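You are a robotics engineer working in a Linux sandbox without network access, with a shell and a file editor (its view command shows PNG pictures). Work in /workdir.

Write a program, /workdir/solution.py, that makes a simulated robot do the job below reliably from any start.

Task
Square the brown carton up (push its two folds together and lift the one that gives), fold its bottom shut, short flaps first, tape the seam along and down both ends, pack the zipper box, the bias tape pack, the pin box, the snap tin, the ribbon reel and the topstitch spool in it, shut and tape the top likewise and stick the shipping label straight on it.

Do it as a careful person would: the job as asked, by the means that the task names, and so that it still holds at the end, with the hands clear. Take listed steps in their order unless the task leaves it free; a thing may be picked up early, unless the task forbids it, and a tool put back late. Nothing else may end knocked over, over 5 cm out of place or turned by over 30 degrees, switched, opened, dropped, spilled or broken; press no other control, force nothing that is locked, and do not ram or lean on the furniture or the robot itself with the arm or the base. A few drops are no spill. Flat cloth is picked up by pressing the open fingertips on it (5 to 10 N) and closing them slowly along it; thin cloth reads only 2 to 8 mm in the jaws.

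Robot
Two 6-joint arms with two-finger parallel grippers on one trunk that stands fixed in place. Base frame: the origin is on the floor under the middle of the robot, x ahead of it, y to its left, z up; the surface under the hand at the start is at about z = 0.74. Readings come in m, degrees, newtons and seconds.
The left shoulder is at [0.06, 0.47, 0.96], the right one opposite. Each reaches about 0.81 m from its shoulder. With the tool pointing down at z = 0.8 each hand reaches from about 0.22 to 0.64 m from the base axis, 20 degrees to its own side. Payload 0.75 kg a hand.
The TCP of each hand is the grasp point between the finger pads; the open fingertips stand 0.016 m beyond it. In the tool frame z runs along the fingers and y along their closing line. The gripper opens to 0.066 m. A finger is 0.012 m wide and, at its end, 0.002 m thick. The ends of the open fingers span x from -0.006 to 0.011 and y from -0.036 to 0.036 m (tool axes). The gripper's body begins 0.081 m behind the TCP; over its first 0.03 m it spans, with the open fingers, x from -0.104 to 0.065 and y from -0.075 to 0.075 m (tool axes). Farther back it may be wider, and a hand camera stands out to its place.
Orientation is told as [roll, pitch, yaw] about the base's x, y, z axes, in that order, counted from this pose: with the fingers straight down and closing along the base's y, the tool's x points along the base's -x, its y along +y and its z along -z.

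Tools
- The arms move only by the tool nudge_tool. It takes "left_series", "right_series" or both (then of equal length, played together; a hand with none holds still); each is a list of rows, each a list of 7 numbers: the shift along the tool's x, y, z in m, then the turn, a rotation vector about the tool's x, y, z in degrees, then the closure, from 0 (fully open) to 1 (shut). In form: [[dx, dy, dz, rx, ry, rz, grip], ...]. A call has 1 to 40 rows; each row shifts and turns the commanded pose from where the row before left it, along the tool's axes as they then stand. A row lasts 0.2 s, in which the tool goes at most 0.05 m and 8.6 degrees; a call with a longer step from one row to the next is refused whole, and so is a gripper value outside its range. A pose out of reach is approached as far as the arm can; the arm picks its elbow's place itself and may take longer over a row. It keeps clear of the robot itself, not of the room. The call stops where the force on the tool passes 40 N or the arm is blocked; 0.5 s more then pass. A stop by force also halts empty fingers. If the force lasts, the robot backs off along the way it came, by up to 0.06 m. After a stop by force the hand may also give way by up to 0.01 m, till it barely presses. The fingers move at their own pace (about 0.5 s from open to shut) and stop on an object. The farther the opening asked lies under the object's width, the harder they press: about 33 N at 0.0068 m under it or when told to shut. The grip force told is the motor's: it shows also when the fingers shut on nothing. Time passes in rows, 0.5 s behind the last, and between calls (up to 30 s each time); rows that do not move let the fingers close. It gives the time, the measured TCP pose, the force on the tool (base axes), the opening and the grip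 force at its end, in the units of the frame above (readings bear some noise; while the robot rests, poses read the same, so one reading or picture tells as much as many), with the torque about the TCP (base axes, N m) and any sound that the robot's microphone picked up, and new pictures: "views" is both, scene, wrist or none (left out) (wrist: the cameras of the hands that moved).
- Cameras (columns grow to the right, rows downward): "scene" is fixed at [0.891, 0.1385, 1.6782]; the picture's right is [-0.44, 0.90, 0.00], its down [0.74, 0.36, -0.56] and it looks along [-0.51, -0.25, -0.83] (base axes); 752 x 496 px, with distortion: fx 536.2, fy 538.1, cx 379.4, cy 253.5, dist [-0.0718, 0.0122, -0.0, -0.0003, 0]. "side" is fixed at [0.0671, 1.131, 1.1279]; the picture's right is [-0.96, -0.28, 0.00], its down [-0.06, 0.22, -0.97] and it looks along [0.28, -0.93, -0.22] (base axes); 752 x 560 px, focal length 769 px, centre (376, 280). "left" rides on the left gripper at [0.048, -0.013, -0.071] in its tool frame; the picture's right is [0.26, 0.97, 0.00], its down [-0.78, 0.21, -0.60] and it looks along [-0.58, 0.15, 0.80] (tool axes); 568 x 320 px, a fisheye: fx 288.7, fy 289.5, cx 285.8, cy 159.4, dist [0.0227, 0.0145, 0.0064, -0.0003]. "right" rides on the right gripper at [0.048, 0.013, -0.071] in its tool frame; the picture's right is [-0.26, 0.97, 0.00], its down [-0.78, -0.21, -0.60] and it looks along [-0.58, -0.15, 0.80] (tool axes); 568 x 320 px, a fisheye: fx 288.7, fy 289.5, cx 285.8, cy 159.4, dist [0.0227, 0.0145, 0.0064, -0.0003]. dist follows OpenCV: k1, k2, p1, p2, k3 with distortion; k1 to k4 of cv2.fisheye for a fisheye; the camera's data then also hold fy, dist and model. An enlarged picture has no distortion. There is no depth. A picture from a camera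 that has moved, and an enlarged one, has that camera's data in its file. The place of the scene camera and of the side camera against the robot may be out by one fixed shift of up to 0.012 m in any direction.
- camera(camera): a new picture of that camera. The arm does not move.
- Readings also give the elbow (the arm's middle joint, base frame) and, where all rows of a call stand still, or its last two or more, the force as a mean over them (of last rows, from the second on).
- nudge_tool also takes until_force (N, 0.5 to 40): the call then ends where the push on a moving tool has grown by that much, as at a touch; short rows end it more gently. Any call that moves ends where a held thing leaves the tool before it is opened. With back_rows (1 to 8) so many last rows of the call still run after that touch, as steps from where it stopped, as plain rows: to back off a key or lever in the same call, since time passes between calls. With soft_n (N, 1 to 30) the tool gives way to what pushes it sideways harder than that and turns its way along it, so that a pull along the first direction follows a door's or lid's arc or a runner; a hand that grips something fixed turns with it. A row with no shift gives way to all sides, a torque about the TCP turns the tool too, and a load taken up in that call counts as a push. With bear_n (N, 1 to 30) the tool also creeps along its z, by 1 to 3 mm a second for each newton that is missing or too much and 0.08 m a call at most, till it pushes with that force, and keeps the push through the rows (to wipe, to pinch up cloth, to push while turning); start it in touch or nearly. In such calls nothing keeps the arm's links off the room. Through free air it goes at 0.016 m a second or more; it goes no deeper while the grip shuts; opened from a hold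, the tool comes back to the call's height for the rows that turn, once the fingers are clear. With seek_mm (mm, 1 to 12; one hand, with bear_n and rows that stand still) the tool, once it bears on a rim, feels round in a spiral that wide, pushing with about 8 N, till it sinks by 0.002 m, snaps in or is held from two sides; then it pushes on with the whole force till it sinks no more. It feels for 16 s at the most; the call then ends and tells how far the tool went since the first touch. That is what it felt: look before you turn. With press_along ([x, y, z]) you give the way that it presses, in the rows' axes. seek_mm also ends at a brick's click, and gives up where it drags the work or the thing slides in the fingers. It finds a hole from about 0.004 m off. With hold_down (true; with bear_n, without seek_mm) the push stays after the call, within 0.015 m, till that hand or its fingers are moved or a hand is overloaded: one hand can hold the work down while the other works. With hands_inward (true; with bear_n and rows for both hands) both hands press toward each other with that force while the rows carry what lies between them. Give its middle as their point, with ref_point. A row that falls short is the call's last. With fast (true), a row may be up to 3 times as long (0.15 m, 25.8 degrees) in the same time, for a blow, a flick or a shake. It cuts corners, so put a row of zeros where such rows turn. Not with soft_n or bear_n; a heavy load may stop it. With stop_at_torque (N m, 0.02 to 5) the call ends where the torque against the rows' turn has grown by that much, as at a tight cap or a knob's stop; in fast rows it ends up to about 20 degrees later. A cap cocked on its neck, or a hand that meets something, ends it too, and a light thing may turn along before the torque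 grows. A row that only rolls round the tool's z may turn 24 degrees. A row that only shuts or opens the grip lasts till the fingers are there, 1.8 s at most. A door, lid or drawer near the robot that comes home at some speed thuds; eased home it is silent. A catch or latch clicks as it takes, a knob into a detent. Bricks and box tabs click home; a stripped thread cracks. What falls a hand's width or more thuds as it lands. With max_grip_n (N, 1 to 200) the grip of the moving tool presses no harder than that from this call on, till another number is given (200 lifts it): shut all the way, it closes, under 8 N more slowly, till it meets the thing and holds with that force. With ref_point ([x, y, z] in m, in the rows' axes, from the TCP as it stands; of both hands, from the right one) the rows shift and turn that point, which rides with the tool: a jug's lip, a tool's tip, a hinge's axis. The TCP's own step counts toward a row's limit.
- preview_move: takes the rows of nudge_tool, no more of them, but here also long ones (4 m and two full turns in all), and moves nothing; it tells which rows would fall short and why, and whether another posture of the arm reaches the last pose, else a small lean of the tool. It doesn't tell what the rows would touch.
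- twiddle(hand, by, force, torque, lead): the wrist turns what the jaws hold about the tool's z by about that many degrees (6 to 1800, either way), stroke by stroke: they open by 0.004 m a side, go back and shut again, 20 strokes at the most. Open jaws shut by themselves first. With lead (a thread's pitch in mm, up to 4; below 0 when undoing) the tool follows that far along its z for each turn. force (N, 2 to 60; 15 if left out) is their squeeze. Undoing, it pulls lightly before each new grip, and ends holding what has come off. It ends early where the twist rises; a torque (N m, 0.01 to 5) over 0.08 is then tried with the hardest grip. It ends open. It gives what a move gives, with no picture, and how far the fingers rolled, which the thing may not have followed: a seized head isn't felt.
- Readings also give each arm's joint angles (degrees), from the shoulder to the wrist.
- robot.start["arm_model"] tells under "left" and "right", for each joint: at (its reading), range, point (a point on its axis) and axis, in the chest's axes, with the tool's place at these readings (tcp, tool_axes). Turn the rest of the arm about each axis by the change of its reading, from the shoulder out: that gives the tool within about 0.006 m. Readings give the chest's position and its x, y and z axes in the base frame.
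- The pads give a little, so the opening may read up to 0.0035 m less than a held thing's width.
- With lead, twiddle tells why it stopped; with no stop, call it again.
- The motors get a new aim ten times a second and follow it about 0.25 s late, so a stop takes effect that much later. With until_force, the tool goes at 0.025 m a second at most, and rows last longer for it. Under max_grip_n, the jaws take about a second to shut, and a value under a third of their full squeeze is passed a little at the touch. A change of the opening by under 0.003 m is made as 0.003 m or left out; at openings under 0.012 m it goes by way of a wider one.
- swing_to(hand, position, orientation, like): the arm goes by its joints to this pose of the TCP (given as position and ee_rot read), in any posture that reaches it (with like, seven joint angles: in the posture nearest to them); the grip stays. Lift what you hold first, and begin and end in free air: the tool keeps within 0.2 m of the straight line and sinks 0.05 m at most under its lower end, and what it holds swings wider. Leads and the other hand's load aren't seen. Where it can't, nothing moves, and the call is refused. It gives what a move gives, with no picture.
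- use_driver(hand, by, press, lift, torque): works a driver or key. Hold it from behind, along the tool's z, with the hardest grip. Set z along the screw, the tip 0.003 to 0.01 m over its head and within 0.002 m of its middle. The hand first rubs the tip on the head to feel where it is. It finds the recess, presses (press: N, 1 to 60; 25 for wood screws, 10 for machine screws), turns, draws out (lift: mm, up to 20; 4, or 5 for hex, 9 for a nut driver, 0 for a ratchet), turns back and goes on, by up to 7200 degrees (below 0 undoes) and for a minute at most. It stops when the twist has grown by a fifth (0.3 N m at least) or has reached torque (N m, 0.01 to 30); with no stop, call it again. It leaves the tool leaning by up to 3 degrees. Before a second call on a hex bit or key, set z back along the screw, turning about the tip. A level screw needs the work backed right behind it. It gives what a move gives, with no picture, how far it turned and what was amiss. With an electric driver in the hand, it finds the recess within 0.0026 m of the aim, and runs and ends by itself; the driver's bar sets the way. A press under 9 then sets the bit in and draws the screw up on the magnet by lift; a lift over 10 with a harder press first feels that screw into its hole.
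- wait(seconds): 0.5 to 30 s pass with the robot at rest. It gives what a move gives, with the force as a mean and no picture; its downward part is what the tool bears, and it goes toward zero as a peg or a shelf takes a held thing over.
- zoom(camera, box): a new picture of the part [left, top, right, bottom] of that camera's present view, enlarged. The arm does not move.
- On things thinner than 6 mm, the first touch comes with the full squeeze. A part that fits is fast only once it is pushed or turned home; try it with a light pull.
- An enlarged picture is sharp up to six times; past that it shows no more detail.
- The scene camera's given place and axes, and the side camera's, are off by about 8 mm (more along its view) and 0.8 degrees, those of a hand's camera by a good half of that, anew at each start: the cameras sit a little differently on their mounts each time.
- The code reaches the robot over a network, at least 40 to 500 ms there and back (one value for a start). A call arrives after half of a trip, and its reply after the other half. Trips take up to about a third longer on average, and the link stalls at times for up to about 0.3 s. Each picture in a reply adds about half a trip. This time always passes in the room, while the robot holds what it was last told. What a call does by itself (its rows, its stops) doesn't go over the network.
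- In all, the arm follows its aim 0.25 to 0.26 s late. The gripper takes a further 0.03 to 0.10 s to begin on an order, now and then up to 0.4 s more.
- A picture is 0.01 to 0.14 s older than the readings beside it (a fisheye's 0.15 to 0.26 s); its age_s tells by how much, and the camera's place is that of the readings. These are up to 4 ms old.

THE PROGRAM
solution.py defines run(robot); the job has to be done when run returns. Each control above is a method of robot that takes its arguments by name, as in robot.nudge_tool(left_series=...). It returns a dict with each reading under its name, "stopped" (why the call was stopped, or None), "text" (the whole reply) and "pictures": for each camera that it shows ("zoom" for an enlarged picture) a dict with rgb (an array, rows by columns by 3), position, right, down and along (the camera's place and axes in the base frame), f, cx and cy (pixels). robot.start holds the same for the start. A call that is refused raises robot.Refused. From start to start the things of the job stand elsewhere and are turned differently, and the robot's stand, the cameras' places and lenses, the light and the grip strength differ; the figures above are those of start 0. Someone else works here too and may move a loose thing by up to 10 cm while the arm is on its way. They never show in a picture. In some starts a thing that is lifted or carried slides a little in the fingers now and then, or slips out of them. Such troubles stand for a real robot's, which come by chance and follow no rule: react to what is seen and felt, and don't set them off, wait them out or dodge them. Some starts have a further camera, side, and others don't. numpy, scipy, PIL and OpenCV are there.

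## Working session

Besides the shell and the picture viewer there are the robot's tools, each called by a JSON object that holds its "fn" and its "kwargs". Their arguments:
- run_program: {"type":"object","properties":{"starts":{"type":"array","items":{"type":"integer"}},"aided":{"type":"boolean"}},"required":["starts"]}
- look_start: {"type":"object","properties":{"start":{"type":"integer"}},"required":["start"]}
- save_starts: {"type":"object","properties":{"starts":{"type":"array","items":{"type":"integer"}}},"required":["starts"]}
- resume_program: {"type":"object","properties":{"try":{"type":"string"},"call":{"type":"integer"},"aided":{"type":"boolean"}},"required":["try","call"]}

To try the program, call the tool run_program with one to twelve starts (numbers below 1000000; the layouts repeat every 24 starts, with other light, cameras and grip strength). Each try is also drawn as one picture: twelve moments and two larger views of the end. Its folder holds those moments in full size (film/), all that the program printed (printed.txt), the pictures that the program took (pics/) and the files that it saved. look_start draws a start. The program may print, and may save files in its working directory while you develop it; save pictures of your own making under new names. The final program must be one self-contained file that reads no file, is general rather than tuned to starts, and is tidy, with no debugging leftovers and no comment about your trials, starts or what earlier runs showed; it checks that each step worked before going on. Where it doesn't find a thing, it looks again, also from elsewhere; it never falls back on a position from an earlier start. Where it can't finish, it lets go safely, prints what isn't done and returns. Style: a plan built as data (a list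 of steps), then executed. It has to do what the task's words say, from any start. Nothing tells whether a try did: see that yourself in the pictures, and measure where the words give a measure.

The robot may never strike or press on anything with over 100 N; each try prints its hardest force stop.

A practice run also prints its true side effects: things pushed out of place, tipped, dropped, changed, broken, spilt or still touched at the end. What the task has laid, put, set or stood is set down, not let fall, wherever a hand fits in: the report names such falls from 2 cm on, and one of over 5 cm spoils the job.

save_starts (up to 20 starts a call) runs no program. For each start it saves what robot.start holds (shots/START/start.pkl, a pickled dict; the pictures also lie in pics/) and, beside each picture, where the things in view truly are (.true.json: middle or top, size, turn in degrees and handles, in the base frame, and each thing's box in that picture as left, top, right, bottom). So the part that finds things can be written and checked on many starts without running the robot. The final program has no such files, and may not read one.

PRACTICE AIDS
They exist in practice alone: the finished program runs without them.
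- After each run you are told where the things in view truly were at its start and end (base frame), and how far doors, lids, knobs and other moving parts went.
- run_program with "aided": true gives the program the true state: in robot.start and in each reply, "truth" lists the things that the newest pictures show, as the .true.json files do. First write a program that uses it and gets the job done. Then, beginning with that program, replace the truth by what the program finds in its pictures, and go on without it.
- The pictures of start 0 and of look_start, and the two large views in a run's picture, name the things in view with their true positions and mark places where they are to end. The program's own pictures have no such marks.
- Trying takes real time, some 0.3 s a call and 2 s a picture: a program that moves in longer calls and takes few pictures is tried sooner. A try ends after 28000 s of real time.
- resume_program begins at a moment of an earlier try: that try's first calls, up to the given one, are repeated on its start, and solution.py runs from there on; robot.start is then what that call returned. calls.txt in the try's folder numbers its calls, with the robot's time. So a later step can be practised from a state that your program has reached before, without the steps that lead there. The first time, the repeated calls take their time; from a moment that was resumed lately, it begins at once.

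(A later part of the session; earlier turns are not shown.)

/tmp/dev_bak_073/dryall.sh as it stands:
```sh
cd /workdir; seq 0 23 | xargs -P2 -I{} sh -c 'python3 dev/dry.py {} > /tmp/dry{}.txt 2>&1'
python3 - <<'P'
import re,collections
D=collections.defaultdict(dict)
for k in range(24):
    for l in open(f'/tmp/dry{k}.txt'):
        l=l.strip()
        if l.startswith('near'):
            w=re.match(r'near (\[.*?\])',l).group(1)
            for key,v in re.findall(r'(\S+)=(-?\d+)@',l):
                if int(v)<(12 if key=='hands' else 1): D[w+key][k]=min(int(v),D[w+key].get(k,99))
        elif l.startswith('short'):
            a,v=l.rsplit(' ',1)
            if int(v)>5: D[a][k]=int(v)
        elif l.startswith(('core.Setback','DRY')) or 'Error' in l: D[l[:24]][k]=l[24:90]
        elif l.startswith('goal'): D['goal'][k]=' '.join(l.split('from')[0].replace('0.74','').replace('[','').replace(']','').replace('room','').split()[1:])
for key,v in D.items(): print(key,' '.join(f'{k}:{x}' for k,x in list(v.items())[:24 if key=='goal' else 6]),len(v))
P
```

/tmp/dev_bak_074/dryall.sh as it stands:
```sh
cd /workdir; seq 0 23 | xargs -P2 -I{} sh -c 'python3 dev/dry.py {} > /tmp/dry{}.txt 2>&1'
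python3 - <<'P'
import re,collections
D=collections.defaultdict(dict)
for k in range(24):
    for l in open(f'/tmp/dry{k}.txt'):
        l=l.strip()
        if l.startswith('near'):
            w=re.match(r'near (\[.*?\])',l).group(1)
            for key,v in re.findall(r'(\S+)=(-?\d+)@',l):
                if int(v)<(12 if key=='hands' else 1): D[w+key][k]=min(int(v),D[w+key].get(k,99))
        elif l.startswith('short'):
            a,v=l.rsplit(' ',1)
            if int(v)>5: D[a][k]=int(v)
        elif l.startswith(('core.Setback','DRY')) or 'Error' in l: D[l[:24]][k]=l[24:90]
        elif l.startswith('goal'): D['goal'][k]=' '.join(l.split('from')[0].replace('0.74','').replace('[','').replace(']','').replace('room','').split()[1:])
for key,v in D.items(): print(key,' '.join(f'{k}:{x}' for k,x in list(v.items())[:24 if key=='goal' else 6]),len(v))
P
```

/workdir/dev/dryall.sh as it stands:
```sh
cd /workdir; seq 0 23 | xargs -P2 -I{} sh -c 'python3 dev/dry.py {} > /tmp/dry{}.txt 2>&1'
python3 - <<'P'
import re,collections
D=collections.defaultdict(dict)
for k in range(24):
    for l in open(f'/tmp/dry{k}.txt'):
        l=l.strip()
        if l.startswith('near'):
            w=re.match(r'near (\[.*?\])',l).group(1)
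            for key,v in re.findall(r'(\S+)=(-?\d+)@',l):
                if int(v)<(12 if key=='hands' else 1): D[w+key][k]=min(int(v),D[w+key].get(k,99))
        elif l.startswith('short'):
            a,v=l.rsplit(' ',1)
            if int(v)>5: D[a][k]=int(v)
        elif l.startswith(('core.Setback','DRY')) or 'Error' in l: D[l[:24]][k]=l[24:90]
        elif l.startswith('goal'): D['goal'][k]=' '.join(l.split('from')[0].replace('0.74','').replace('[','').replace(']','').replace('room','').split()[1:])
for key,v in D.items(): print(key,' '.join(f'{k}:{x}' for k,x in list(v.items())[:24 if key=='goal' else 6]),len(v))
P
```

```bash
cd /workdir && export OMP_NUM_THREADS=1 OPENBLAS_NUM_THREADS=1 && time bash dev/dryall.sh; cat dev/harness.py
```

```text
goal 0:0.49 -0.19 -111 0.009 1:0.49 -0.19 -111 0.009 2:0.49 -0.22 -111 0.009 3:0.49 -0.19 -111 0.009 4:0.49 -0.21 -111 0.009 5:0.49 -0.19 -111 0.009 6:0.49 -0.22 -111 0.009 7:0.49 -0.19 -111 0.009 8:0.49 -0.21 -111 0.009 9:0.49 -0.22 -111 0.009 10:0.49 -0.19 -111 0.009 11:0.49 -0.19 -111 0.009 12:0.49 -0.19 -111 0.009 13:0.49 -0.19 -111 0.009 14:0.49 -0.19 -111 0.009 15:0.49 -0.19 -111 0.009 16:0.49 -0.19 -111 0.009 17:0.49 -0.19 -111 0.009 18:0.49 -0.19 -111 0.009 19:0.49 -0.19 -111 0.009 20:0.49 -0.19 -111 0.009 21:0.49 -0.19 -111 0.009 22:0.49 -0.19 -111 0.009 23:0.49 -0.19 -111 0.009 24
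[4, 498]r.tip/f-1 0:-1 1:-1 2:-1 3:-1 4:-2 5:-1 24
[4, 500]hands 0:3 1:3 2:3 3:3 4:4 5:3 24
[4, 593]l.cube/box 0:-2 1:-2 2:-2 3:-2 4:-2 5:-2 24
[828, 794]hands 0:4 1:4 2:4 3:4 4:4 5:4 24
short (633,) right 0:10 1:10 2:10 3:10 4:10 5:10 24
short (296, 280, 257, 239, 214, 91) left 1:38 13:24 2
DRY: fast joints left [  1:56.  23.  98. -19.  -0.  81.] [56. 23. 97. 21.  4. 37.] 12:56.  23.  98. -19.  -0.  81.] [56. 23. 97. 21.  4. 37.] 14:56.  23.  98. -19.  -0.  81.] [56. 23. 97. 21.  4. 37.] 15:56.  23.  98. -19.  -0.  81.] [56. 23. 97. 21.  4. 37.] 4
short (457, 399) left 2:16 4:10 6:16 8:10 9:16 5
short (463, 418) left 2:8 6:8 9:8 3
short (456, 378, 356) right 3:8 14:34 17:8 21:8 22:8 23:8 6
[457, 399]l.rail/feeder 6:-7 1
[442, 386]r.rail/handle 9:-4 11:-4 2
[466, 443]r.rail/handle 9:-4 11:-4 2
short (456, 378, 358) right 14:22 1
[239, 223]l.cube/feeder 16:-1 1
[239, 223]l.finger/feeder 16:-9 21:-4 2
[239, 224]l.cube/feeder 16:-1 1
[239, 228]l.cube/feeder 16:0 1
[239, 221]l.finger/feeder 21:-1 1
"""dev loader: truth eyes that also record the pictures, per-step pickles"""
import sys,os,pickle,traceback,cv2
sys.path.insert(0,'/workdir/dev')
from dbg import *
import dbg, job
from job import *
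import time
from vt import truth_carton,draw
TN=lambda n:{'tape gun':'red tape gun','label':'shipping label'}.get(n,n)
def tframe(T,n): t=T[TN(n)]; return Frame((*t['centre'][:2],TABLE+RAISED.get(n,0)),t['yaw']+90*(n=='label'))
def diff(a,b,per=360): return 'none' if a is None else f_([*((a.origin-b.origin)[:2]*1000),wrap(a.yaw-b.yaw,per) if per else 0])
class Dry:
    """expected values, for dry runs"""
    dry=True
    def __init__(s,rig): s.rig=rig
    def take(s,*a): return []
    def note(s,*a): pass
    peek=note
    def flat(s,p,old,sh): return old or tframe(s.rig.T,'brown carton'),s.rig.job.shear
    def layout(s,p):
        T=s.rig.T; T.setdefault('red tape gun',dict(centre=GUNS(T),yaw=10)); return {n:tframe(T,n) for n in SHAPES}
    def is_bare(s,p,spot,r): return spot[1]>.52
    def thing(s,p,n,e=None): return e
    def carton(s,p,e,m,roll,flaps,lower,loose): return e,90,np.array(flaps,float)
    def taped(s,p,pts,*a): return np.ones(len(pts))
    def roller(s,*a): return None
    def stuck_label(s,p,e): return e
class Spy(Eyes):
    """real eyes that log against the truth (if aided) and record their pictures"""
    dry=False; busy=False
    def save(s,tag,pics,T,**info):
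        b=s.rig; pics={c:dict(p,rgb=cv2.imencode('.png',p['rgb'])[1]) for c,p in pics.items()}
        pickle.dump(dict(tag=tag,pics=pics,T=T,Tall=b.T,info=info,errors=s.errors,mounts=s.mounts,step=b.step,arms={h:dict(p=a.p,R=a.R,q=a.q,told=a.told,width=a.width,way=a.way,force=a.force) for h,a in b.arms.items()}),open(f'look{b.n:04d}.pkl','wb'))
    def take(s,*sides):
        b=s.rig; P=[]; T={}
        for c in sides: b.Tnow={}; P+=Eyes.take(s,c); T.update(b.Tnow)
        b.Tnow=T; s.save('take',{p.side:p.data for p in P},T); return P
    def q(s): return 'q%.2f/%d'%s.last.quality()
    def flat(s,*a):
        f,sh=Eyes.flat(s,*a); T=s.rig.T
        print(f'   [{s.rig.n}] flat',f_(f.origin[:2]*1000),'%.0f sh %.0f'%(f.yaw,sh),s.q(),*(('err',diff(f,tframe(T,'brown carton')),'sh',truth_carton(T)[2],'tilt',T['brown carton']['tilt']) if 'brown carton' in T else ())); return f,sh
    def layout(s,p):
        s.busy=True; pl=Eyes.layout(s,p); s.busy=False; T=s.rig.T
        print('   layout',' '.join(n[:3]+':'+(diff(pl.get(n),tframe(T,n),0) if TN(n) in T else str(n in pl)) for n in SHAPES)); return pl
    def thing(s,p,n,e=None):
        f=Eyes.thing(s,p,n,e); T=s.rig.T
        if not s.busy: print(f'   [{s.rig.n}] {n}',f and f_([*f.origin[:2]*1000,f.yaw]),'moved',e and diff(f,e,0),'s%.2f'%s.sure,*(('err',diff(f,tframe(T,n),180*(n not in('snap tin','ribbon reel','topstitch spool'))),'z %d tilt %d'%(T[TN(n)]['foot_top_z'][0]*1000,T[TN(n)]['tilt'])) if TN(n) in s.rig.Tnow else ()))
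        return f
    def carton(s,p,e,mid,roll,flaps,lower,loose):
        b=s.rig; T=b.T; out=''
        try: r=f,sh,fl=Eyes.carton(s,p,e,mid,roll,flaps,lower,loose)
        except Setback: b.say(); raise
        if 'brown carton' in T:
            c=truth_carton(T); out='err '+diff(Frame(f(*mid),f.yaw),Frame(c[0],T['brown carton']['yaw']))+f" sh {180-c[2] if lower else c[2]:.0f} fl {f_(np.array(c[4])[[2,1,0,3]] if lower else c[3])} "
            out+=' '.join(n[:3]+'('+f_(f.local(np.array(t['centre']))*1000)+' t%d)'%t['tilt'] for n,t in b.Tnow.items() if n in (*SIZES,'shipping label') and np.abs(f.local(np.array(t['centre']))).max()<.12)
        print(f'   [{b.n}] carton',f_([*f.origin[:2]*1000,f.yaw]),'sh %.0f fl'%sh,f_(fl),s.q(),out); return r
    def note(s,t): print('     ',t)
    def roller(s,p,c,rim,pt,G):
        b=s.rig; n=Eyes.roller(s,p,c,rim,pt,G); r=b.right; out=''
        if 'red tape gun' in b.Tnow:
            g,Gt=gun_true(b,r.R@GUN_TO_TOOL); tc=truth_carton(b.T); out='true '+f_((Frame((*tc[0][:2],TABLE+rim+.004),b.T['brown carton']['yaw']).local(g+Gt@GUN_ROLLER))*1000)
        print(f'   [{b.n}] roller guess',f_((pt-Z*(rim+.004))*1000),'seen',f_((s.last.numbers[3:6]-Z*(rim+.004))*1000),'s%.2f aside %d w %.1f'%(s.sure,b.job.aside*1000,r.width*1000),out); return n
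    def stuck_label(s,p,e):
        f=Eyes.stuck_label(s,p,e); print('   label',f and diff(f,e),s.q(),s.rig.T.get('shipping label'),s.rig.T['brown carton']['yaw']); return f
    def peek(s,tag,*cams):
        b=s.rig; j=b.job; r=b.right; pics={}; T={}
        if not b.aided: return print(f'   [{b.n}] {tag}')
        for c in cams: pics[c]=b.call('camera',camera=c)['pictures'][c]; T.update(b.Tnow)
        try: pics['scene']=b.snap(j.carton(0,0,j.rim*.7) if j.rim else j.flat(.05,0,.05),.25,'scene',say=False)['pictures']['zoom']; T.update(b.Tnow)
        except b.robot.Refused: pass
        b.Tnow=T; s.save('peek',pics,T,what=tag,carton=(j.carton.origin,j.carton.yaw),rim=j.rim)
        if r.weight:
            L=lambda v:f_((j.carton.local(r.p+r.R@v)-Z*(j.rim+.004))*1000); c=truth_carton(b.T)
            print(f'   [{b.n}] {tag}: read',L(j.roller),'true',L(gun_in_tool(b,GUN_TO_TOOL,False)[1]) if 'red tape gun' in b.Tnow else '?','carton',f_(j.carton.local(c[0])*1000),'%.0f'%(b.T['brown carton']['yaw']-j.carton.yaw))
        else:
            print(f'   [{b.n}] {tag}:',*[f"{h[0]} e={f_((a.p+a.R@TIP-a.goal[0]-a.goal[1]@TIP)*1000)} F={f_(a.force)} w={a.width*1000:.1f}" for h,a in b.arms.items()],end=''); b.say()
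def GUNS(T):
    l=T['shipping label']['centre']; return [.456+(l[0]-.62),-.546+(l[1]-.21)*.67,.769]
def drive(robot,*a,**k):
    if type(robot).__name__=='Fake': return drive_(robot,*a,**k)
    out=sys.stdout; sys.stdout=open('log.txt','w',buffering=1)
    try: drive_(robot,*a,**k)
    finally: sys.stdout.close(); sys.stdout=out
    L=open('log.txt').read().split('\n'); print([l for l in L if l.startswith('==')][-1]); print(L[-2][:200])
def drive_(robot,steps,state=None,setup=None,eyes=None):
    dry=type(robot).__name__=='Fake'; eyes=Dry if dry else Spy
    if state and state.endswith('.pkl'):
        d=pickle.load(open('/workdir/runs/'+state,'rb')); b=DRig.__new__(DRig); b.__dict__.update(d['rig']); b.robot=robot
        if type(robot).__name__=='Fake': robot.adopt(b)
        elif 'left_position' in robot.start: b.note(robot.start)
        e=eyes.__new__(eyes); e.__dict__.update(d['eyes'],rig=b); j=Job(b,e); j.__dict__.update(d['job'])
    else:
        b=dbg.begin(robot,state); j=Job(b,eyes(b))
    b.job=j; b.aided='truth' in robot.start
    if setup: setup(j)
    for k,(name,*args) in enumerate(steps):
        b.step=name
        print(f'== {name} {args} call {b.n} t={getattr(b,"reply",{}).get("t",0):.0f}')
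        if j.eyes.dry: scene(j,name)
        if j.eyes.dry: j.holds=lambda *a:True; j.pinch=lambda *h:b.move(**{x:(None,None,1) for x in h},free=())
        for attempt in range(3):
            try: getattr(j,name)(*args); break
            except Exception as e:
                if not isinstance(e,Setback): traceback.print_exc(limit=-3,file=sys.stdout); return
                print('   SETBACK',b.n,e,[f.lineno for f in traceback.extract_tb(e.__traceback__) if f.filename.endswith('job.py')])
                try: j.let_go()
                except Setback as e2: print('   SETBACK in let_go',e2)
                if attempt==2 or name in('tape','stick_label','check_label') or j.eyes.dry: print('GAVE UP',e); return
        if not j.eyes.dry:
            pickle.dump(dict(rig={k:v for k,v in b.__dict__.items() if k not in('robot','reply','job')},eyes={k:v for k,v in j.eyes.__dict__.items() if k not in('rig','last')},job={k:v for k,v in j.__dict__.items() if k not in('rig','eyes','left','right')}),open(f's{b.n}.pkl','wb'))
    print('== end call',b.n)
def scene(j,name):
    geom.OBST.clear(); geom.PAY.clear(); f=j.carton
    if j.label is not None:
        obst(feeder=(j.label(.026,0,-.0375),(.06,.059,.037),j.label.R))
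        if name!='tape': obst(roll=(j.gun(.0365,.0095,0),(.04,.04,.029)),handle=(j.gun(-.09,-.017,0),(.06,.011,.018),j.gun.R))
    if name=='square_up':
        places=[Frame((x,y,TABLE),yaw) for x in (.46,.475,.49,.505) for y in np.arange(-.23,-.04,.01) for yaw in (-90,-97,-104,-111)]
        g=max(places,key=lambda p:min(j.room_at(p),.025)-.02*p.gap(j.flat)-.00003*abs(p.yaw-j.flat.yaw)); print('   goal',g.origin,g.yaw,'room %.3f'%j.room_at(g),'from',j.flat.origin,j.flat.yaw,'%.3f'%j.room_at(j.flat))
        o=j.eyes.flat; n=[0]
        def flat(p,old,sh):
            n[0]+=1; return (old if n[0]==1 else g),j.shear
        j.eyes.flat=flat
        ol=j.lift_fold
        def lf(): ol(); j.shear=77
        j.lift_fold=lf; oh=j.hold_ledge; j.hold_ledge=lambda h:oh(h) and None
    if name=='stand_up': obst(**{f'f{s}':(BENCH(0,s*.087,.227),(.12,.002,.0415),BENCH.R) for s in(1,-1)})
    if j.rim is None: return
    h=j.rim/2
    if name in('pack','crease_short_flaps','fold_short_flaps'):
        obst(**{f'w{s}':(f(0,s*.087,h),(.12,.002,h),f.R) for s in(1,-1)})
    elif name not in('lay_on_side','set_upright'): obst(box=(f(0,0,h),(.124,.089,h),f.R))
    if name=='pack': obst(**{f'e{s}':(f(s*.122,0,.092),(.002,.083,.092),f.R) for s in(1,-1)})
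    if name in('pack','crease_short_flaps','fold_short_flaps'):
        a=-49 if j.rim<.15 else 0
        obst(**{f'f{s}':(j.flap_point(True,s,a,.0415),(.12,.002,.0415),f.R@rot(X*s*a)) for s in(1,-1)})
real	3m48.750s
user	6m8.491s
sys	0m1.919s
```

```bash
cd /workdir && cp dev/loader.py solution.py && cat solution.py && rm -rf /tmp/dev_bak_075 && cp -r dev /tmp/dev_bak_075
```

```text
import sys
sys.path.insert(0,'/workdir/dev')
from harness import *
def run(robot): drive(robot,PLAN)
```

{"fn": "run_program", "kwargs": {"starts": [0,1,2,3,5,6,9,12,14,16,20,21], "aided": true}}

```text
start 0: the program ran to its end; ended at 1799 s after 889 calls; force stops 0; side effects: none; picture: runs/075_start0/film.png
truly, at the start (base frame, m): brown carton middle [0.405, -0.165, 0.742], turned -70.0 degrees; zipper box middle [0.32, 0.252, 0.754], turned -30.0 degrees; brown carton inside top [0.363, -0.18, 0.828], turned -70.0 degrees; bias tape pack middle [0.349, 0.028, 0.751], turned -89.0 degrees; pin box middle [0.407, 0.156, 0.752], turned -176.0 degrees; snap tin middle [0.445, 0.071, 0.755], turned 22.0 degrees; ribbon reel middle [0.293, 0.12, 0.754], turned 166.0 degrees; topstitch spool middle [0.522, 0.187, 0.768], turned 111.0 degrees; shipping label middle [0.615, 0.09, 0.815], turned -96.0 degrees; brown carton left bottom flap middle [0.309, -0.162, 0.749], turned to 0.0 degrees (shut 90.0, open 0.0); brown carton front bottom flap middle [0.317, -0.197, 0.742], turned to 0.0 degrees (shut 90.0, open 0.0); brown carton left wall middle [0.393, -0.132, 0.749], turned to 2.0 degrees (shut 90.0, open 0.0); brown carton back bottom flap middle [0.374, -0.357, 0.752], turned to 0.0 degrees (shut 90.0, open 0.0); brown carton back wall middle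 [0.462, -0.325, 0.752], turned to 178.0 degrees (shut 90.0, open 0.0); brown carton left top flap middle [0.478, -0.102, 0.749], turned to 0.0 degrees (shut 90.0, open 0.0); brown carton front top flap middle [0.493, -0.134, 0.742], turned to 0.0 degrees (shut 90.0, open 0.0)
truly, at the end (base frame, m): brown carton middle [0.515, -0.091, 0.792], turned -48.0 degrees; zipper box middle [0.421, -0.162, 0.789], turned 46.0 degrees; brown carton inside top [0.45, -0.149, 0.748], turned -48.0 degrees; bias tape pack middle [0.414, -0.15, 0.757], turned 45.0 degrees; pin box middle [0.437, -0.198, 0.758], turned -135.0 degrees; snap tin middle [0.486, -0.15, 0.761], turned 144.0 degrees; ribbon reel middle [0.48, -0.096, 0.76], turned -105.0 degrees; topstitch spool middle [0.489, -0.104, 0.801], turned -170.0 degrees; shipping label middle [0.479, -0.126, 0.845], turned -138.0 degrees; brown carton left top flap middle [0.4, -0.091, 0.835], turned to 96.1 degrees (shut 90.0, open 0.0); brown carton back top flap middle [0.421, -0.182, 0.843], turned to 90.3 degrees (shut 90.0, open 0.0); brown carton front top flap middle [0.482, -0.12, 0.843], turned to 90.5 degrees (shut 90.0, open 0.0); brown carton left wall middle [0.37, -0.06, 0.792], turned to 88.3 degrees (shut 90.0, open 0.0); brown carton back wall middle [0.388, -0.21, 0.792], turned to 91.7 degrees (shut 90.0, open 0.0); brown carton right top flap middle [0.503, -0.21, 0.837], turned to 92.6 degrees (shut 90.0, open 0.0); brown carton left bottom flap middle [0.4, -0.091, 0.745], turned to 89.7 degrees (shut 90.0, open 0.0)
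truly, parts that move: brown carton left bottom flap turns from 90 (shut) to 0 (open) degrees: 0 at the start, -18.9 to 153.9 on the way, 89.7 at the end; brown carton front bottom flap turns from 90 (shut) to 0 (open) degrees: 0 at the start, -1.4 to 90.4 on the way, 90 at the end; brown carton left wall turns from 90 (shut) to 0 (open) degrees: 2 at the start, 2 to 91.3 on the way, 88.3 at the end; brown carton back bottom flap turns from 90 (shut) to 0 (open) degrees: 0 at the start, -1.5 to 90.4 on the way, 90 at the end; brown carton back wall turns from 90 (shut) to 0 (open) degrees: 178 at the start, 45 to 178 on the way, 91.7 at the end; brown carton left top flap turns from 90 (shut) to 0 (open) degrees: 0 at the start, 0 to 164.9 on the way, 96.1 at the end; brown carton front top flap turns from 90 (shut) to 0 (open) degrees: 0 at the start, -91.8 to 90.5 on the way, 90.5 at the end; brown carton back top flap turns from 90 (shut) to 0 (open) degrees: 0 at the start, -93 to 90.5 on the way, 90.3 at the end
== end call 889
== end call 889

start 1: the program ran to its end; ended at 812 s after 433 calls; force stops 0; side effects: none; picture: runs/075_start1/film.png
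truly, at the start (base frame, m): brown carton middle [0.44, -0.142, 0.742], turned -107.0 degrees; zipper box middle [0.391, 0.118, 0.754], turned -111.0 degrees; brown carton inside top [0.398, -0.129, 0.828], turned -107.0 degrees; bias tape pack middle [0.545, 0.119, 0.751], turned 45.0 degrees; pin box middle [0.304, 0.055, 0.752], turned -75.0 degrees; snap tin middle [0.44, 0.295, 0.755], turned 85.0 degrees; ribbon reel middle [0.361, 0.25, 0.754], turned -15.0 degrees; topstitch spool middle [0.571, 0.226, 0.768], turned 61.0 degrees; shipping label middle [0.67, 0.126, 0.815], turned -112.0 degrees; brown carton front bottom flap middle [0.351, -0.114, 0.742], turned to 0.0 degrees (shut 90.0, open 0.0); brown carton left bottom flap middle [0.365, -0.082, 0.749], turned to 0.0 degrees (shut 90.0, open 0.0); brown carton back bottom flap middle [0.301, -0.277, 0.752], turned to 0.0 degrees (shut 90.0, open 0.0); brown carton left wall middle [0.451, -0.108, 0.749], turned to 2.0 degrees (shut 90.0, open 0.0); brown carton back wall middle [0.391, -0.304, 0.752], turned to 178.0 degrees (shut 90.0, open 0.0); brown carton left top flap middle [0.537, -0.135, 0.749], turned to 0.0 degrees (shut 90.0, open 0.0); brown carton front top flap middle [0.53, -0.169, 0.742], turned to 0.0 degrees (shut 90.0, open 0.0)
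truly, at the end (base frame, m): brown carton middle [0.378, -0.23, 0.876], turned -51.0 degrees; zipper box middle [0.355, 0.58, 0.754], turned 0.0 degrees; brown carton inside top [0.446, -0.175, 0.921], turned -51.0 degrees; bias tape pack middle [0.354, 0.718, 0.751], turned 0.0 degrees; pin box middle [0.358, 0.438, 0.752], turned 0.0 degrees; snap tin middle [0.44, 0.295, 0.755], turned 85.0 degrees; ribbon reel middle [0.361, 0.25, 0.754], turned -15.0 degrees; topstitch spool middle [0.571, 0.226, 0.768], turned 61.0 degrees; shipping label middle [0.67, 0.126, 0.815], turned -112.0 degrees; brown carton right bottom flap middle [0.499, -0.238, 0.922], turned to 91.6 degrees (shut 90.0, open 0.0); brown carton right wall middle [0.525, -0.272, 0.876], turned to 87.7 degrees (shut 90.0, open 0.0); brown carton front bottom flap middle [0.412, -0.202, 0.927], turned to 90.2 degrees (shut 90.0, open 0.0); brown carton back bottom flap middle [0.484, -0.153, 0.927], turned to 90.3 degrees (shut 90.0, open 0.0); brown carton right top flap middle [0.524, -0.272, 0.787], turned to 0.1 degrees (shut 90.0, open 0.0); brown carton left bottom flap middle [0.397, -0.117, 0.922], turned to 91.0 degrees (shut 90.0, open 0.0); red tape gun middle [0.462, -0.552, 0.769], turned 6.0 degrees
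truly, parts that move: brown carton front bottom flap turns from 90 (shut) to 0 (open) degrees: 0 at the start, -2 to 90.3 on the way, 90.2 at the end; brown carton left bottom flap turns from 90 (shut) to 0 (open) degrees: 0 at the start, -14.9 to 166.9 on the way, 91 at the end; brown carton back bottom flap turns from 90 (shut) to 0 (open) degrees: 0 at the start, -1.5 to 90.3 on the way, 90.3 at the end; brown carton left wall turns from 90 (shut) to 0 (open) degrees: 2 at the start, 2 to 91.7 on the way, 87.7 at the end; brown carton back wall turns from 90 (shut) to 0 (open) degrees: 178 at the start, 45 to 178 on the way, 92.3 at the end; brown carton left top flap turns from 90 (shut) to 0 (open) degrees: 0 at the start, 0 to 0 on the way, -0 at the end; brown carton front top flap turns from 90 (shut) to 0 (open) degrees: 0 at the start, -0.1 to 1.4 on the way, 0.7 at the end; brown carton back top flap turns from 90 (shut) to 0 (open) degrees: 0 at the start, -3.1 to 3.6 on the way, 1.3 at the end
== tape [] call 175 t=342
GAVE UP the tape does not stick

start 2: the program ran to its end; ended at 1109 s after 579 calls; force stops 2, the hardest at 40 N; side effects: none; picture: runs/075_start2/film.png
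truly, at the start (base frame, m): brown carton middle [0.455, -0.216, 0.742], turned -72.0 degrees; zipper box middle [0.33, 0.227, 0.754], turned -79.0 degrees; brown carton inside top [0.413, -0.229, 0.828], turned -72.0 degrees; bias tape pack middle [0.377, 0.045, 0.751], turned -110.0 degrees; pin box middle [0.291, 0.013, 0.752], turned -98.0 degrees; snap tin middle [0.521, 0.231, 0.755], turned -124.0 degrees; ribbon reel middle [0.48, 0.065, 0.754], turned 91.0 degrees; topstitch spool middle [0.438, 0.164, 0.768], turned 23.0 degrees; shipping label middle [0.587, 0.105, 0.815], turned -90.0 degrees; label feeder middle [0.613, 0.105, 0.777], turned -90.0 degrees; brown carton left bottom flap middle [0.359, -0.21, 0.749], turned to 0.0 degrees (shut 90.0, open 0.0); brown carton front bottom flap middle [0.366, -0.245, 0.742], turned to 0.0 degrees (shut 90.0, open 0.0); brown carton left top flap middle [0.53, -0.154, 0.749], turned to 0.0 degrees (shut 90.0, open 0.0); brown carton left wall middle [0.444, -0.182, 0.749], turned to 2.0 degrees (shut 90.0, open 0.0); brown carton front top flap middle [0.544, -0.187, 0.742], turned to 0.0 degrees (shut 90.0, open 0.0)
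truly, at the end (base frame, m): brown carton middle [0.312, -0.245, 0.876], turned -40.0 degrees; zipper box middle [0.454, 0.437, 0.754], turned -1.0 degrees; brown carton inside top [0.369, -0.179, 0.921], turned -40.0 degrees; bias tape pack middle [0.362, 0.379, 0.751], turned -1.0 degrees; pin box middle [0.363, 0.516, 0.752], turned -1.0 degrees; snap tin middle [0.521, 0.231, 0.755], turned -124.0 degrees; ribbon reel middle [0.369, 0.654, 0.754], turned 95.0 degrees; topstitch spool middle [0.438, 0.164, 0.768], turned 23.0 degrees; shipping label middle [0.587, 0.105, 0.815], turned -90.0 degrees; brown carton left bottom flap middle [0.31, -0.131, 0.923], turned to 90.1 degrees (shut 90.0, open 0.0); brown carton right bottom flap middle [0.432, -0.231, 0.921], turned to 92.1 degrees (shut 90.0, open 0.0); brown carton right wall middle [0.464, -0.26, 0.876], turned to 87.7 degrees (shut 90.0, open 0.0); brown carton left wall middle [0.278, -0.102, 0.876], turned to 87.7 degrees (shut 90.0, open 0.0); brown carton back bottom flap middle [0.402, -0.15, 0.927], turned to 90.2 degrees (shut 90.0, open 0.0); brown carton back wall middle [0.43, -0.117, 0.876], turned to 92.3 degrees (shut 90.0, open 0.0); brown carton front bottom flap middle [0.34, -0.212, 0.927], turned to 90.1 degrees (shut 90.0, open 0.0)
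truly, parts that move: brown carton left bottom flap turns from 90 (shut) to 0 (open) degrees: 0 at the start, -18.3 to 159.8 on the way, 90.1 at the end; brown carton front bottom flap turns from 90 (shut) to 0 (open) degrees: 0 at the start, -2.1 to 90.4 on the way, 90.1 at the end; brown carton left top flap turns from 90 (shut) to 0 (open) degrees: 0 at the start, 0 to 2.2 on the way, 1.2 at the end; brown carton left wall turns from 90 (shut) to 0 (open) degrees: 2 at the start, 2 to 91.1 on the way, 87.7 at the end; brown carton front top flap turns from 90 (shut) to 0 (open) degrees: 0 at the start, 0 to 6 on the way, 6 at the end; brown carton back bottom flap turns from 90 (shut) to 0 (open) degrees: 0 at the start, -1.5 to 90.4 on the way, 90.2 at the end; brown carton back wall turns from 90 (shut) to 0 (open) degrees: 178 at the start, 45 to 178 on the way, 92.3 at the end; brown carton right bottom flap turns from 90 (shut) to 0 (open) degrees: -0 at the start, -3.8 to 162 on the way, 92.1 at the end
== lay_on_side [] call 534 t=1018
GAVE UP the jaws missed a flap

start 3: the program ran to its end; ended at 975 s after 538 calls; force stops 2, the hardest at 40 N; side effects: parcel back bottom is still touched; picture: runs/075_start3/film.png
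truly, at the start (base frame, m): brown carton middle [0.477, -0.055, 0.742], turned -90.0 degrees; zipper box middle [0.313, 0.354, 0.754], turned 92.0 degrees; brown carton inside top [0.432, -0.055, 0.828], turned -90.0 degrees; bias tape pack middle [0.575, 0.293, 0.751], turned -59.0 degrees; pin box middle [0.473, 0.267, 0.752], turned -180.0 degrees; snap tin middle [0.348, 0.253, 0.755], turned 166.0 degrees; ribbon reel middle [0.36, 0.104, 0.754], turned -120.0 degrees; topstitch spool middle [0.614, 0.097, 0.768], turned -44.0 degrees; shipping label middle [0.672, 0.21, 0.815], turned -90.0 degrees; brown carton left bottom flap middle [0.387, -0.02, 0.749], turned to 0.0 degrees (shut 90.0, open 0.0); brown carton front bottom flap middle [0.383, -0.055, 0.742], turned to 0.0 degrees (shut 90.0, open 0.0); brown carton left wall middle [0.477, -0.02, 0.749], turned to 2.0 degrees (shut 90.0, open 0.0); brown carton back bottom flap middle [0.383, -0.225, 0.752], turned to 0.0 degrees (shut 90.0, open 0.0); brown carton back wall middle [0.477, -0.225, 0.752], turned to 178.0 degrees (shut 90.0, open 0.0); brown carton right bottom flap middle [0.387, -0.26, 0.745], turned to -0.0 degrees (shut 90.0, open 0.0); brown carton left top flap middle [0.567, -0.02, 0.749], turned to 0.0 degrees (shut 90.0, open 0.0)
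truly, at the end (base frame, m): brown carton middle [0.281, -0.025, 0.739], turned -90.0 degrees; zipper box middle [0.313, 0.354, 0.754], turned 92.0 degrees; bias tape pack middle [0.575, 0.293, 0.751], turned -59.0 degrees; pin box middle [0.473, 0.267, 0.752], turned -180.0 degrees; snap tin middle [0.348, 0.253, 0.755], turned 166.0 degrees; ribbon reel middle [0.352, 0.486, 0.754], turned -70.0 degrees; topstitch spool middle [0.35, 0.626, 0.768], turned -8.0 degrees; shipping label middle [0.672, 0.21, 0.815], turned -90.0 degrees; brown carton back top flap middle [0.285, -0.032, 0.937], turned to -0.8 degrees (shut 90.0, open 0.0); brown carton back wall middle [0.202, -0.032, 0.893], turned to 92.3 degrees (shut 90.0, open 0.0); brown carton left top flap middle [0.319, 0.079, 0.856], turned to 19.2 degrees (shut 90.0, open 0.0); brown carton left wall middle [0.241, 0.093, 0.816], turned to 87.7 degrees (shut 90.0, open 0.0); brown carton right top flap middle [0.322, -0.15, 0.857], turned to 0.1 degrees (shut 90.0, open 0.0); brown carton back bottom flap middle [0.177, -0.032, 0.832], turned to 90.2 degrees (shut 90.0, open 0.0); brown carton left bottom flap middle [0.201, 0.05, 0.793], turned to 89.9 degrees (shut 90.0, open 0.0); brown carton right wall middle [0.242, -0.151, 0.816], turned to 87.7 degrees (shut 90.0, open 0.0)
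truly, parts that move: brown carton left bottom flap turns from 90 (shut) to 0 (open) degrees: 0 at the start, -18.7 to 155.9 on the way, 89.9 at the end; brown carton front bottom flap turns from 90 (shut) to 0 (open) degrees: 0 at the start, -1.1 to 90.3 on the way, 90.2 at the end; brown carton left wall turns from 90 (shut) to 0 (open) degrees: 2 at the start, 2 to 90.6 on the way, 87.7 at the end; brown carton back bottom flap turns from 90 (shut) to 0 (open) degrees: 0 at the start, -1.5 to 90.3 on the way, 90.2 at the end; brown carton back wall turns from 90 (shut) to 0 (open) degrees: 178 at the start, 45 to 178 on the way, 92.3 at the end; brown carton right bottom flap turns from 90 (shut) to 0 (open) degrees: -0 at the start, -0.4 to 159.9 on the way, 89.9 at the end; brown carton left top flap turns from 90 (shut) to 0 (open) degrees: 0 at the start, 0 to 40.3 on the way, 19.2 at the end; brown carton right wall turns from 90 (shut) to 0 (open) degrees: 2 at the start, 2 to 135 on the way, 87.7 at the end
== set_upright [] call 523 t=949
GAVE UP the carton is not seen clearly

start 5: the program ran to its end; ended at 795 s after 376 calls; force stops 0; side effects: none; picture: runs/075_start5/film.png
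truly, at the start (base frame, m): brown carton middle [0.427, -0.105, 0.742], turned -90.0 degrees; zipper box middle [0.312, 0.225, 0.754], turned -93.0 degrees; brown carton inside top [0.382, -0.105, 0.828], turned -90.0 degrees; bias tape pack middle [0.397, 0.115, 0.751], turned -95.0 degrees; pin box middle [0.295, 0.084, 0.752], turned -28.0 degrees; snap tin middle [0.525, 0.284, 0.755], turned -177.0 degrees; ribbon reel middle [0.517, 0.05, 0.754], turned -87.0 degrees; topstitch spool middle [0.584, 0.052, 0.768], turned -179.0 degrees; shipping label middle [0.622, 0.16, 0.815], turned -90.0 degrees; brown carton front bottom flap middle [0.333, -0.105, 0.742], turned to 0.0 degrees (shut 90.0, open 0.0); brown carton left bottom flap middle [0.337, -0.07, 0.749], turned to 0.0 degrees (shut 90.0, open 0.0); brown carton left wall middle [0.427, -0.07, 0.749], turned to 2.0 degrees (shut 90.0, open 0.0); brown carton back bottom flap middle [0.333, -0.275, 0.752], turned to 0.0 degrees (shut 90.0, open 0.0); brown carton back wall middle [0.427, -0.275, 0.752], turned to 178.0 degrees (shut 90.0, open 0.0); brown carton left top flap middle [0.517, -0.07, 0.749], turned to 0.0 degrees (shut 90.0, open 0.0); brown carton front top flap middle [0.521, -0.105, 0.742], turned to 0.0 degrees (shut 90.0, open 0.0)
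truly, at the end (base frame, m): brown carton middle [0.363, -0.165, 0.876], turned -36.0 degrees; zipper box middle [0.362, 0.578, 0.754], turned 0.0 degrees; brown carton inside top [0.414, -0.095, 0.921], turned -36.0 degrees; bias tape pack middle [0.394, 0.305, 0.751], turned 0.0 degrees; pin box middle [0.365, 0.44, 0.752], turned 0.0 degrees; snap tin middle [0.525, 0.284, 0.755], turned -177.0 degrees; ribbon reel middle [0.36, 0.716, 0.754], turned -43.0 degrees; topstitch spool middle [0.458, 0.498, 0.768], turned -176.0 degrees; shipping label middle [0.622, 0.16, 0.815], turned -90.0 degrees; brown carton right wall middle [0.516, -0.169, 0.876], turned to 87.7 degrees (shut 90.0, open 0.0); brown carton left bottom flap middle [0.352, -0.052, 0.922], turned to 92.0 degrees (shut 90.0, open 0.0); brown carton right bottom flap middle [0.481, -0.142, 0.922], turned to 92.2 degrees (shut 90.0, open 0.0); brown carton left wall middle [0.318, -0.025, 0.876], turned to 87.7 degrees (shut 90.0, open 0.0); brown carton right top flap middle [0.515, -0.168, 0.787], turned to 1.4 degrees (shut 90.0, open 0.0); brown carton back bottom flap middle [0.445, -0.064, 0.927], turned to 90.3 degrees (shut 90.0, open 0.0); brown carton front bottom flap middle [0.389, -0.13, 0.927], turned to 90.2 degrees (shut 90.0, open 0.0)
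truly, parts that move: brown carton front bottom flap turns from 90 (shut) to 0 (open) degrees: 0 at the start, -1.6 to 90.5 on the way, 90.2 at the end; brown carton left bottom flap turns from 90 (shut) to 0 (open) degrees: 0 at the start, -18.1 to 159.4 on the way, 92 at the end; brown carton left wall turns from 90 (shut) to 0 (open) degrees: 2 at the start, 2 to 91.9 on the way, 87.7 at the end; brown carton back bottom flap turns from 90 (shut) to 0 (open) degrees: 0 at the start, -1.5 to 90.3 on the way, 90.3 at the end; brown carton back wall turns from 90 (shut) to 0 (open) degrees: 178 at the start, 45 to 178 on the way, 92.3 at the end; brown carton left top flap turns from 90 (shut) to 0 (open) degrees: 0 at the start, -0.5 to 2.2 on the way, 1.5 at the end; brown carton front top flap turns from 90 (shut) to 0 (open) degrees: 0 at the start, 0 to 8.9 on the way, 5.1 at the end; brown carton back top flap turns from 90 (shut) to 0 (open) degrees: 0 at the start, -3.1 to 1.8 on the way, 0.6 at the end
== lay_on_side [] call 332 t=704
GAVE UP the jaws missed a flap

start 6: the program ran to its end; ended at 1378 s after 722 calls; force stops 3, the hardest at 46 N; side effects: none; picture: runs/075_start6/film.png
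truly, at the start (base frame, m): brown carton middle [0.527, -0.271, 0.742], turned -104.0 degrees; zipper box middle [0.307, 0.157, 0.754], turned -79.0 degrees; brown carton inside top [0.484, -0.26, 0.828], turned -104.0 degrees; bias tape pack middle [0.447, -0.003, 0.751], turned -88.0 degrees; pin box middle [0.341, -0.079, 0.752], turned -105.0 degrees; snap tin middle [0.611, 0.186, 0.755], turned -180.0 degrees; ribbon reel middle [0.588, -0.08, 0.754], turned -69.0 degrees; topstitch spool middle [0.364, 0.025, 0.768], turned -103.0 degrees; shipping label middle [0.552, 0.083, 0.815], turned -91.0 degrees; brown carton front bottom flap middle [0.436, -0.248, 0.742], turned to 0.0 degrees (shut 90.0, open 0.0); brown carton back bottom flap middle [0.395, -0.413, 0.752], turned to 0.0 degrees (shut 90.0, open 0.0); brown carton left bottom flap middle [0.448, -0.215, 0.749], turned to 0.0 degrees (shut 90.0, open 0.0); brown carton back wall middle [0.486, -0.436, 0.752], turned to 178.0 degrees (shut 90.0, open 0.0); brown carton left wall middle [0.536, -0.237, 0.749], turned to 2.0 degrees (shut 90.0, open 0.0); label feeder middle [0.578, 0.082, 0.777], turned -91.0 degrees; brown carton front top flap middle [0.618, -0.294, 0.742], turned to 0.0 degrees (shut 90.0, open 0.0)
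truly, at the end (base frame, m): brown carton middle [0.491, -0.073, 0.792], turned -48.0 degrees; zipper box middle [0.356, 0.482, 0.754], turned 0.0 degrees; brown carton inside top [0.427, -0.131, 0.748], turned -48.0 degrees; bias tape pack middle [0.349, 0.623, 0.751], turned 0.0 degrees; pin box middle [0.43, -0.185, 0.759], turned 44.0 degrees; snap tin middle [0.621, 0.211, 0.755], turned -171.0 degrees; ribbon reel middle [0.442, 0.724, 0.754], turned 12.0 degrees; topstitch spool middle [0.358, 0.344, 0.768], turned -47.0 degrees; shipping label middle [0.569, 0.136, 0.815], turned -108.0 degrees; label feeder middle [0.594, 0.128, 0.777], turned -108.0 degrees; brown carton back top flap middle [0.344, -0.215, 0.873], turned to -46.1 degrees (shut 90.0, open 0.0); brown carton right top flap middle [0.511, -0.224, 0.882], turned to 0.2 degrees (shut 90.0, open 0.0); brown carton front top flap middle [0.515, -0.052, 0.872], turned to -47.5 degrees (shut 90.0, open 0.0); brown carton back wall middle [0.367, -0.194, 0.792], turned to 92.3 degrees (shut 90.0, open 0.0); brown carton left top flap middle [0.355, -0.051, 0.881], turned to 14.7 degrees (shut 90.0, open 0.0); brown carton right wall middle [0.511, -0.224, 0.792], turned to 87.7 degrees (shut 90.0, open 0.0)
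truly, parts that move: brown carton front bottom flap turns from 90 (shut) to 0 (open) degrees: 0 at the start, -1.9 to 90.3 on the way, 90.1 at the end; brown carton back bottom flap turns from 90 (shut) to 0 (open) degrees: 0 at the start, -1.5 to 90.3 on the way, 90.1 at the end; brown carton left bottom flap turns from 90 (shut) to 0 (open) degrees: 0 at the start, -20.5 to 156.1 on the way, 89.9 at the end; brown carton back wall turns from 90 (shut) to 0 (open) degrees: 178 at the start, 45 to 178 on the way, 92.3 at the end; brown carton left wall turns from 90 (shut) to 0 (open) degrees: 2 at the start, 2 to 96 on the way, 87.7 at the end; brown carton front top flap turns from 90 (shut) to 0 (open) degrees: 0 at the start, -93.9 to 0.9 on the way, -47.5 at the end; brown carton left top flap turns from 90 (shut) to 0 (open) degrees: 0 at the start, -0.6 to 36.4 on the way, 14.7 at the end; brown carton right bottom flap turns from 90 (shut) to 0 (open) degrees: -0 at the start, -3.6 to 158.2 on the way, 89.9 at the end
== pack ['snap tin'] call 693 t=1338
GAVE UP stopped in row 5 (left hand): the force on the tool passed its limit at 44 N (the readings are from after the stop); the commanded pose is now the measured one

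start 9: the program ran to its end; ended at 1788 s after 891 calls; force stops 0; side effects: none; picture: runs/075_start9/film.png
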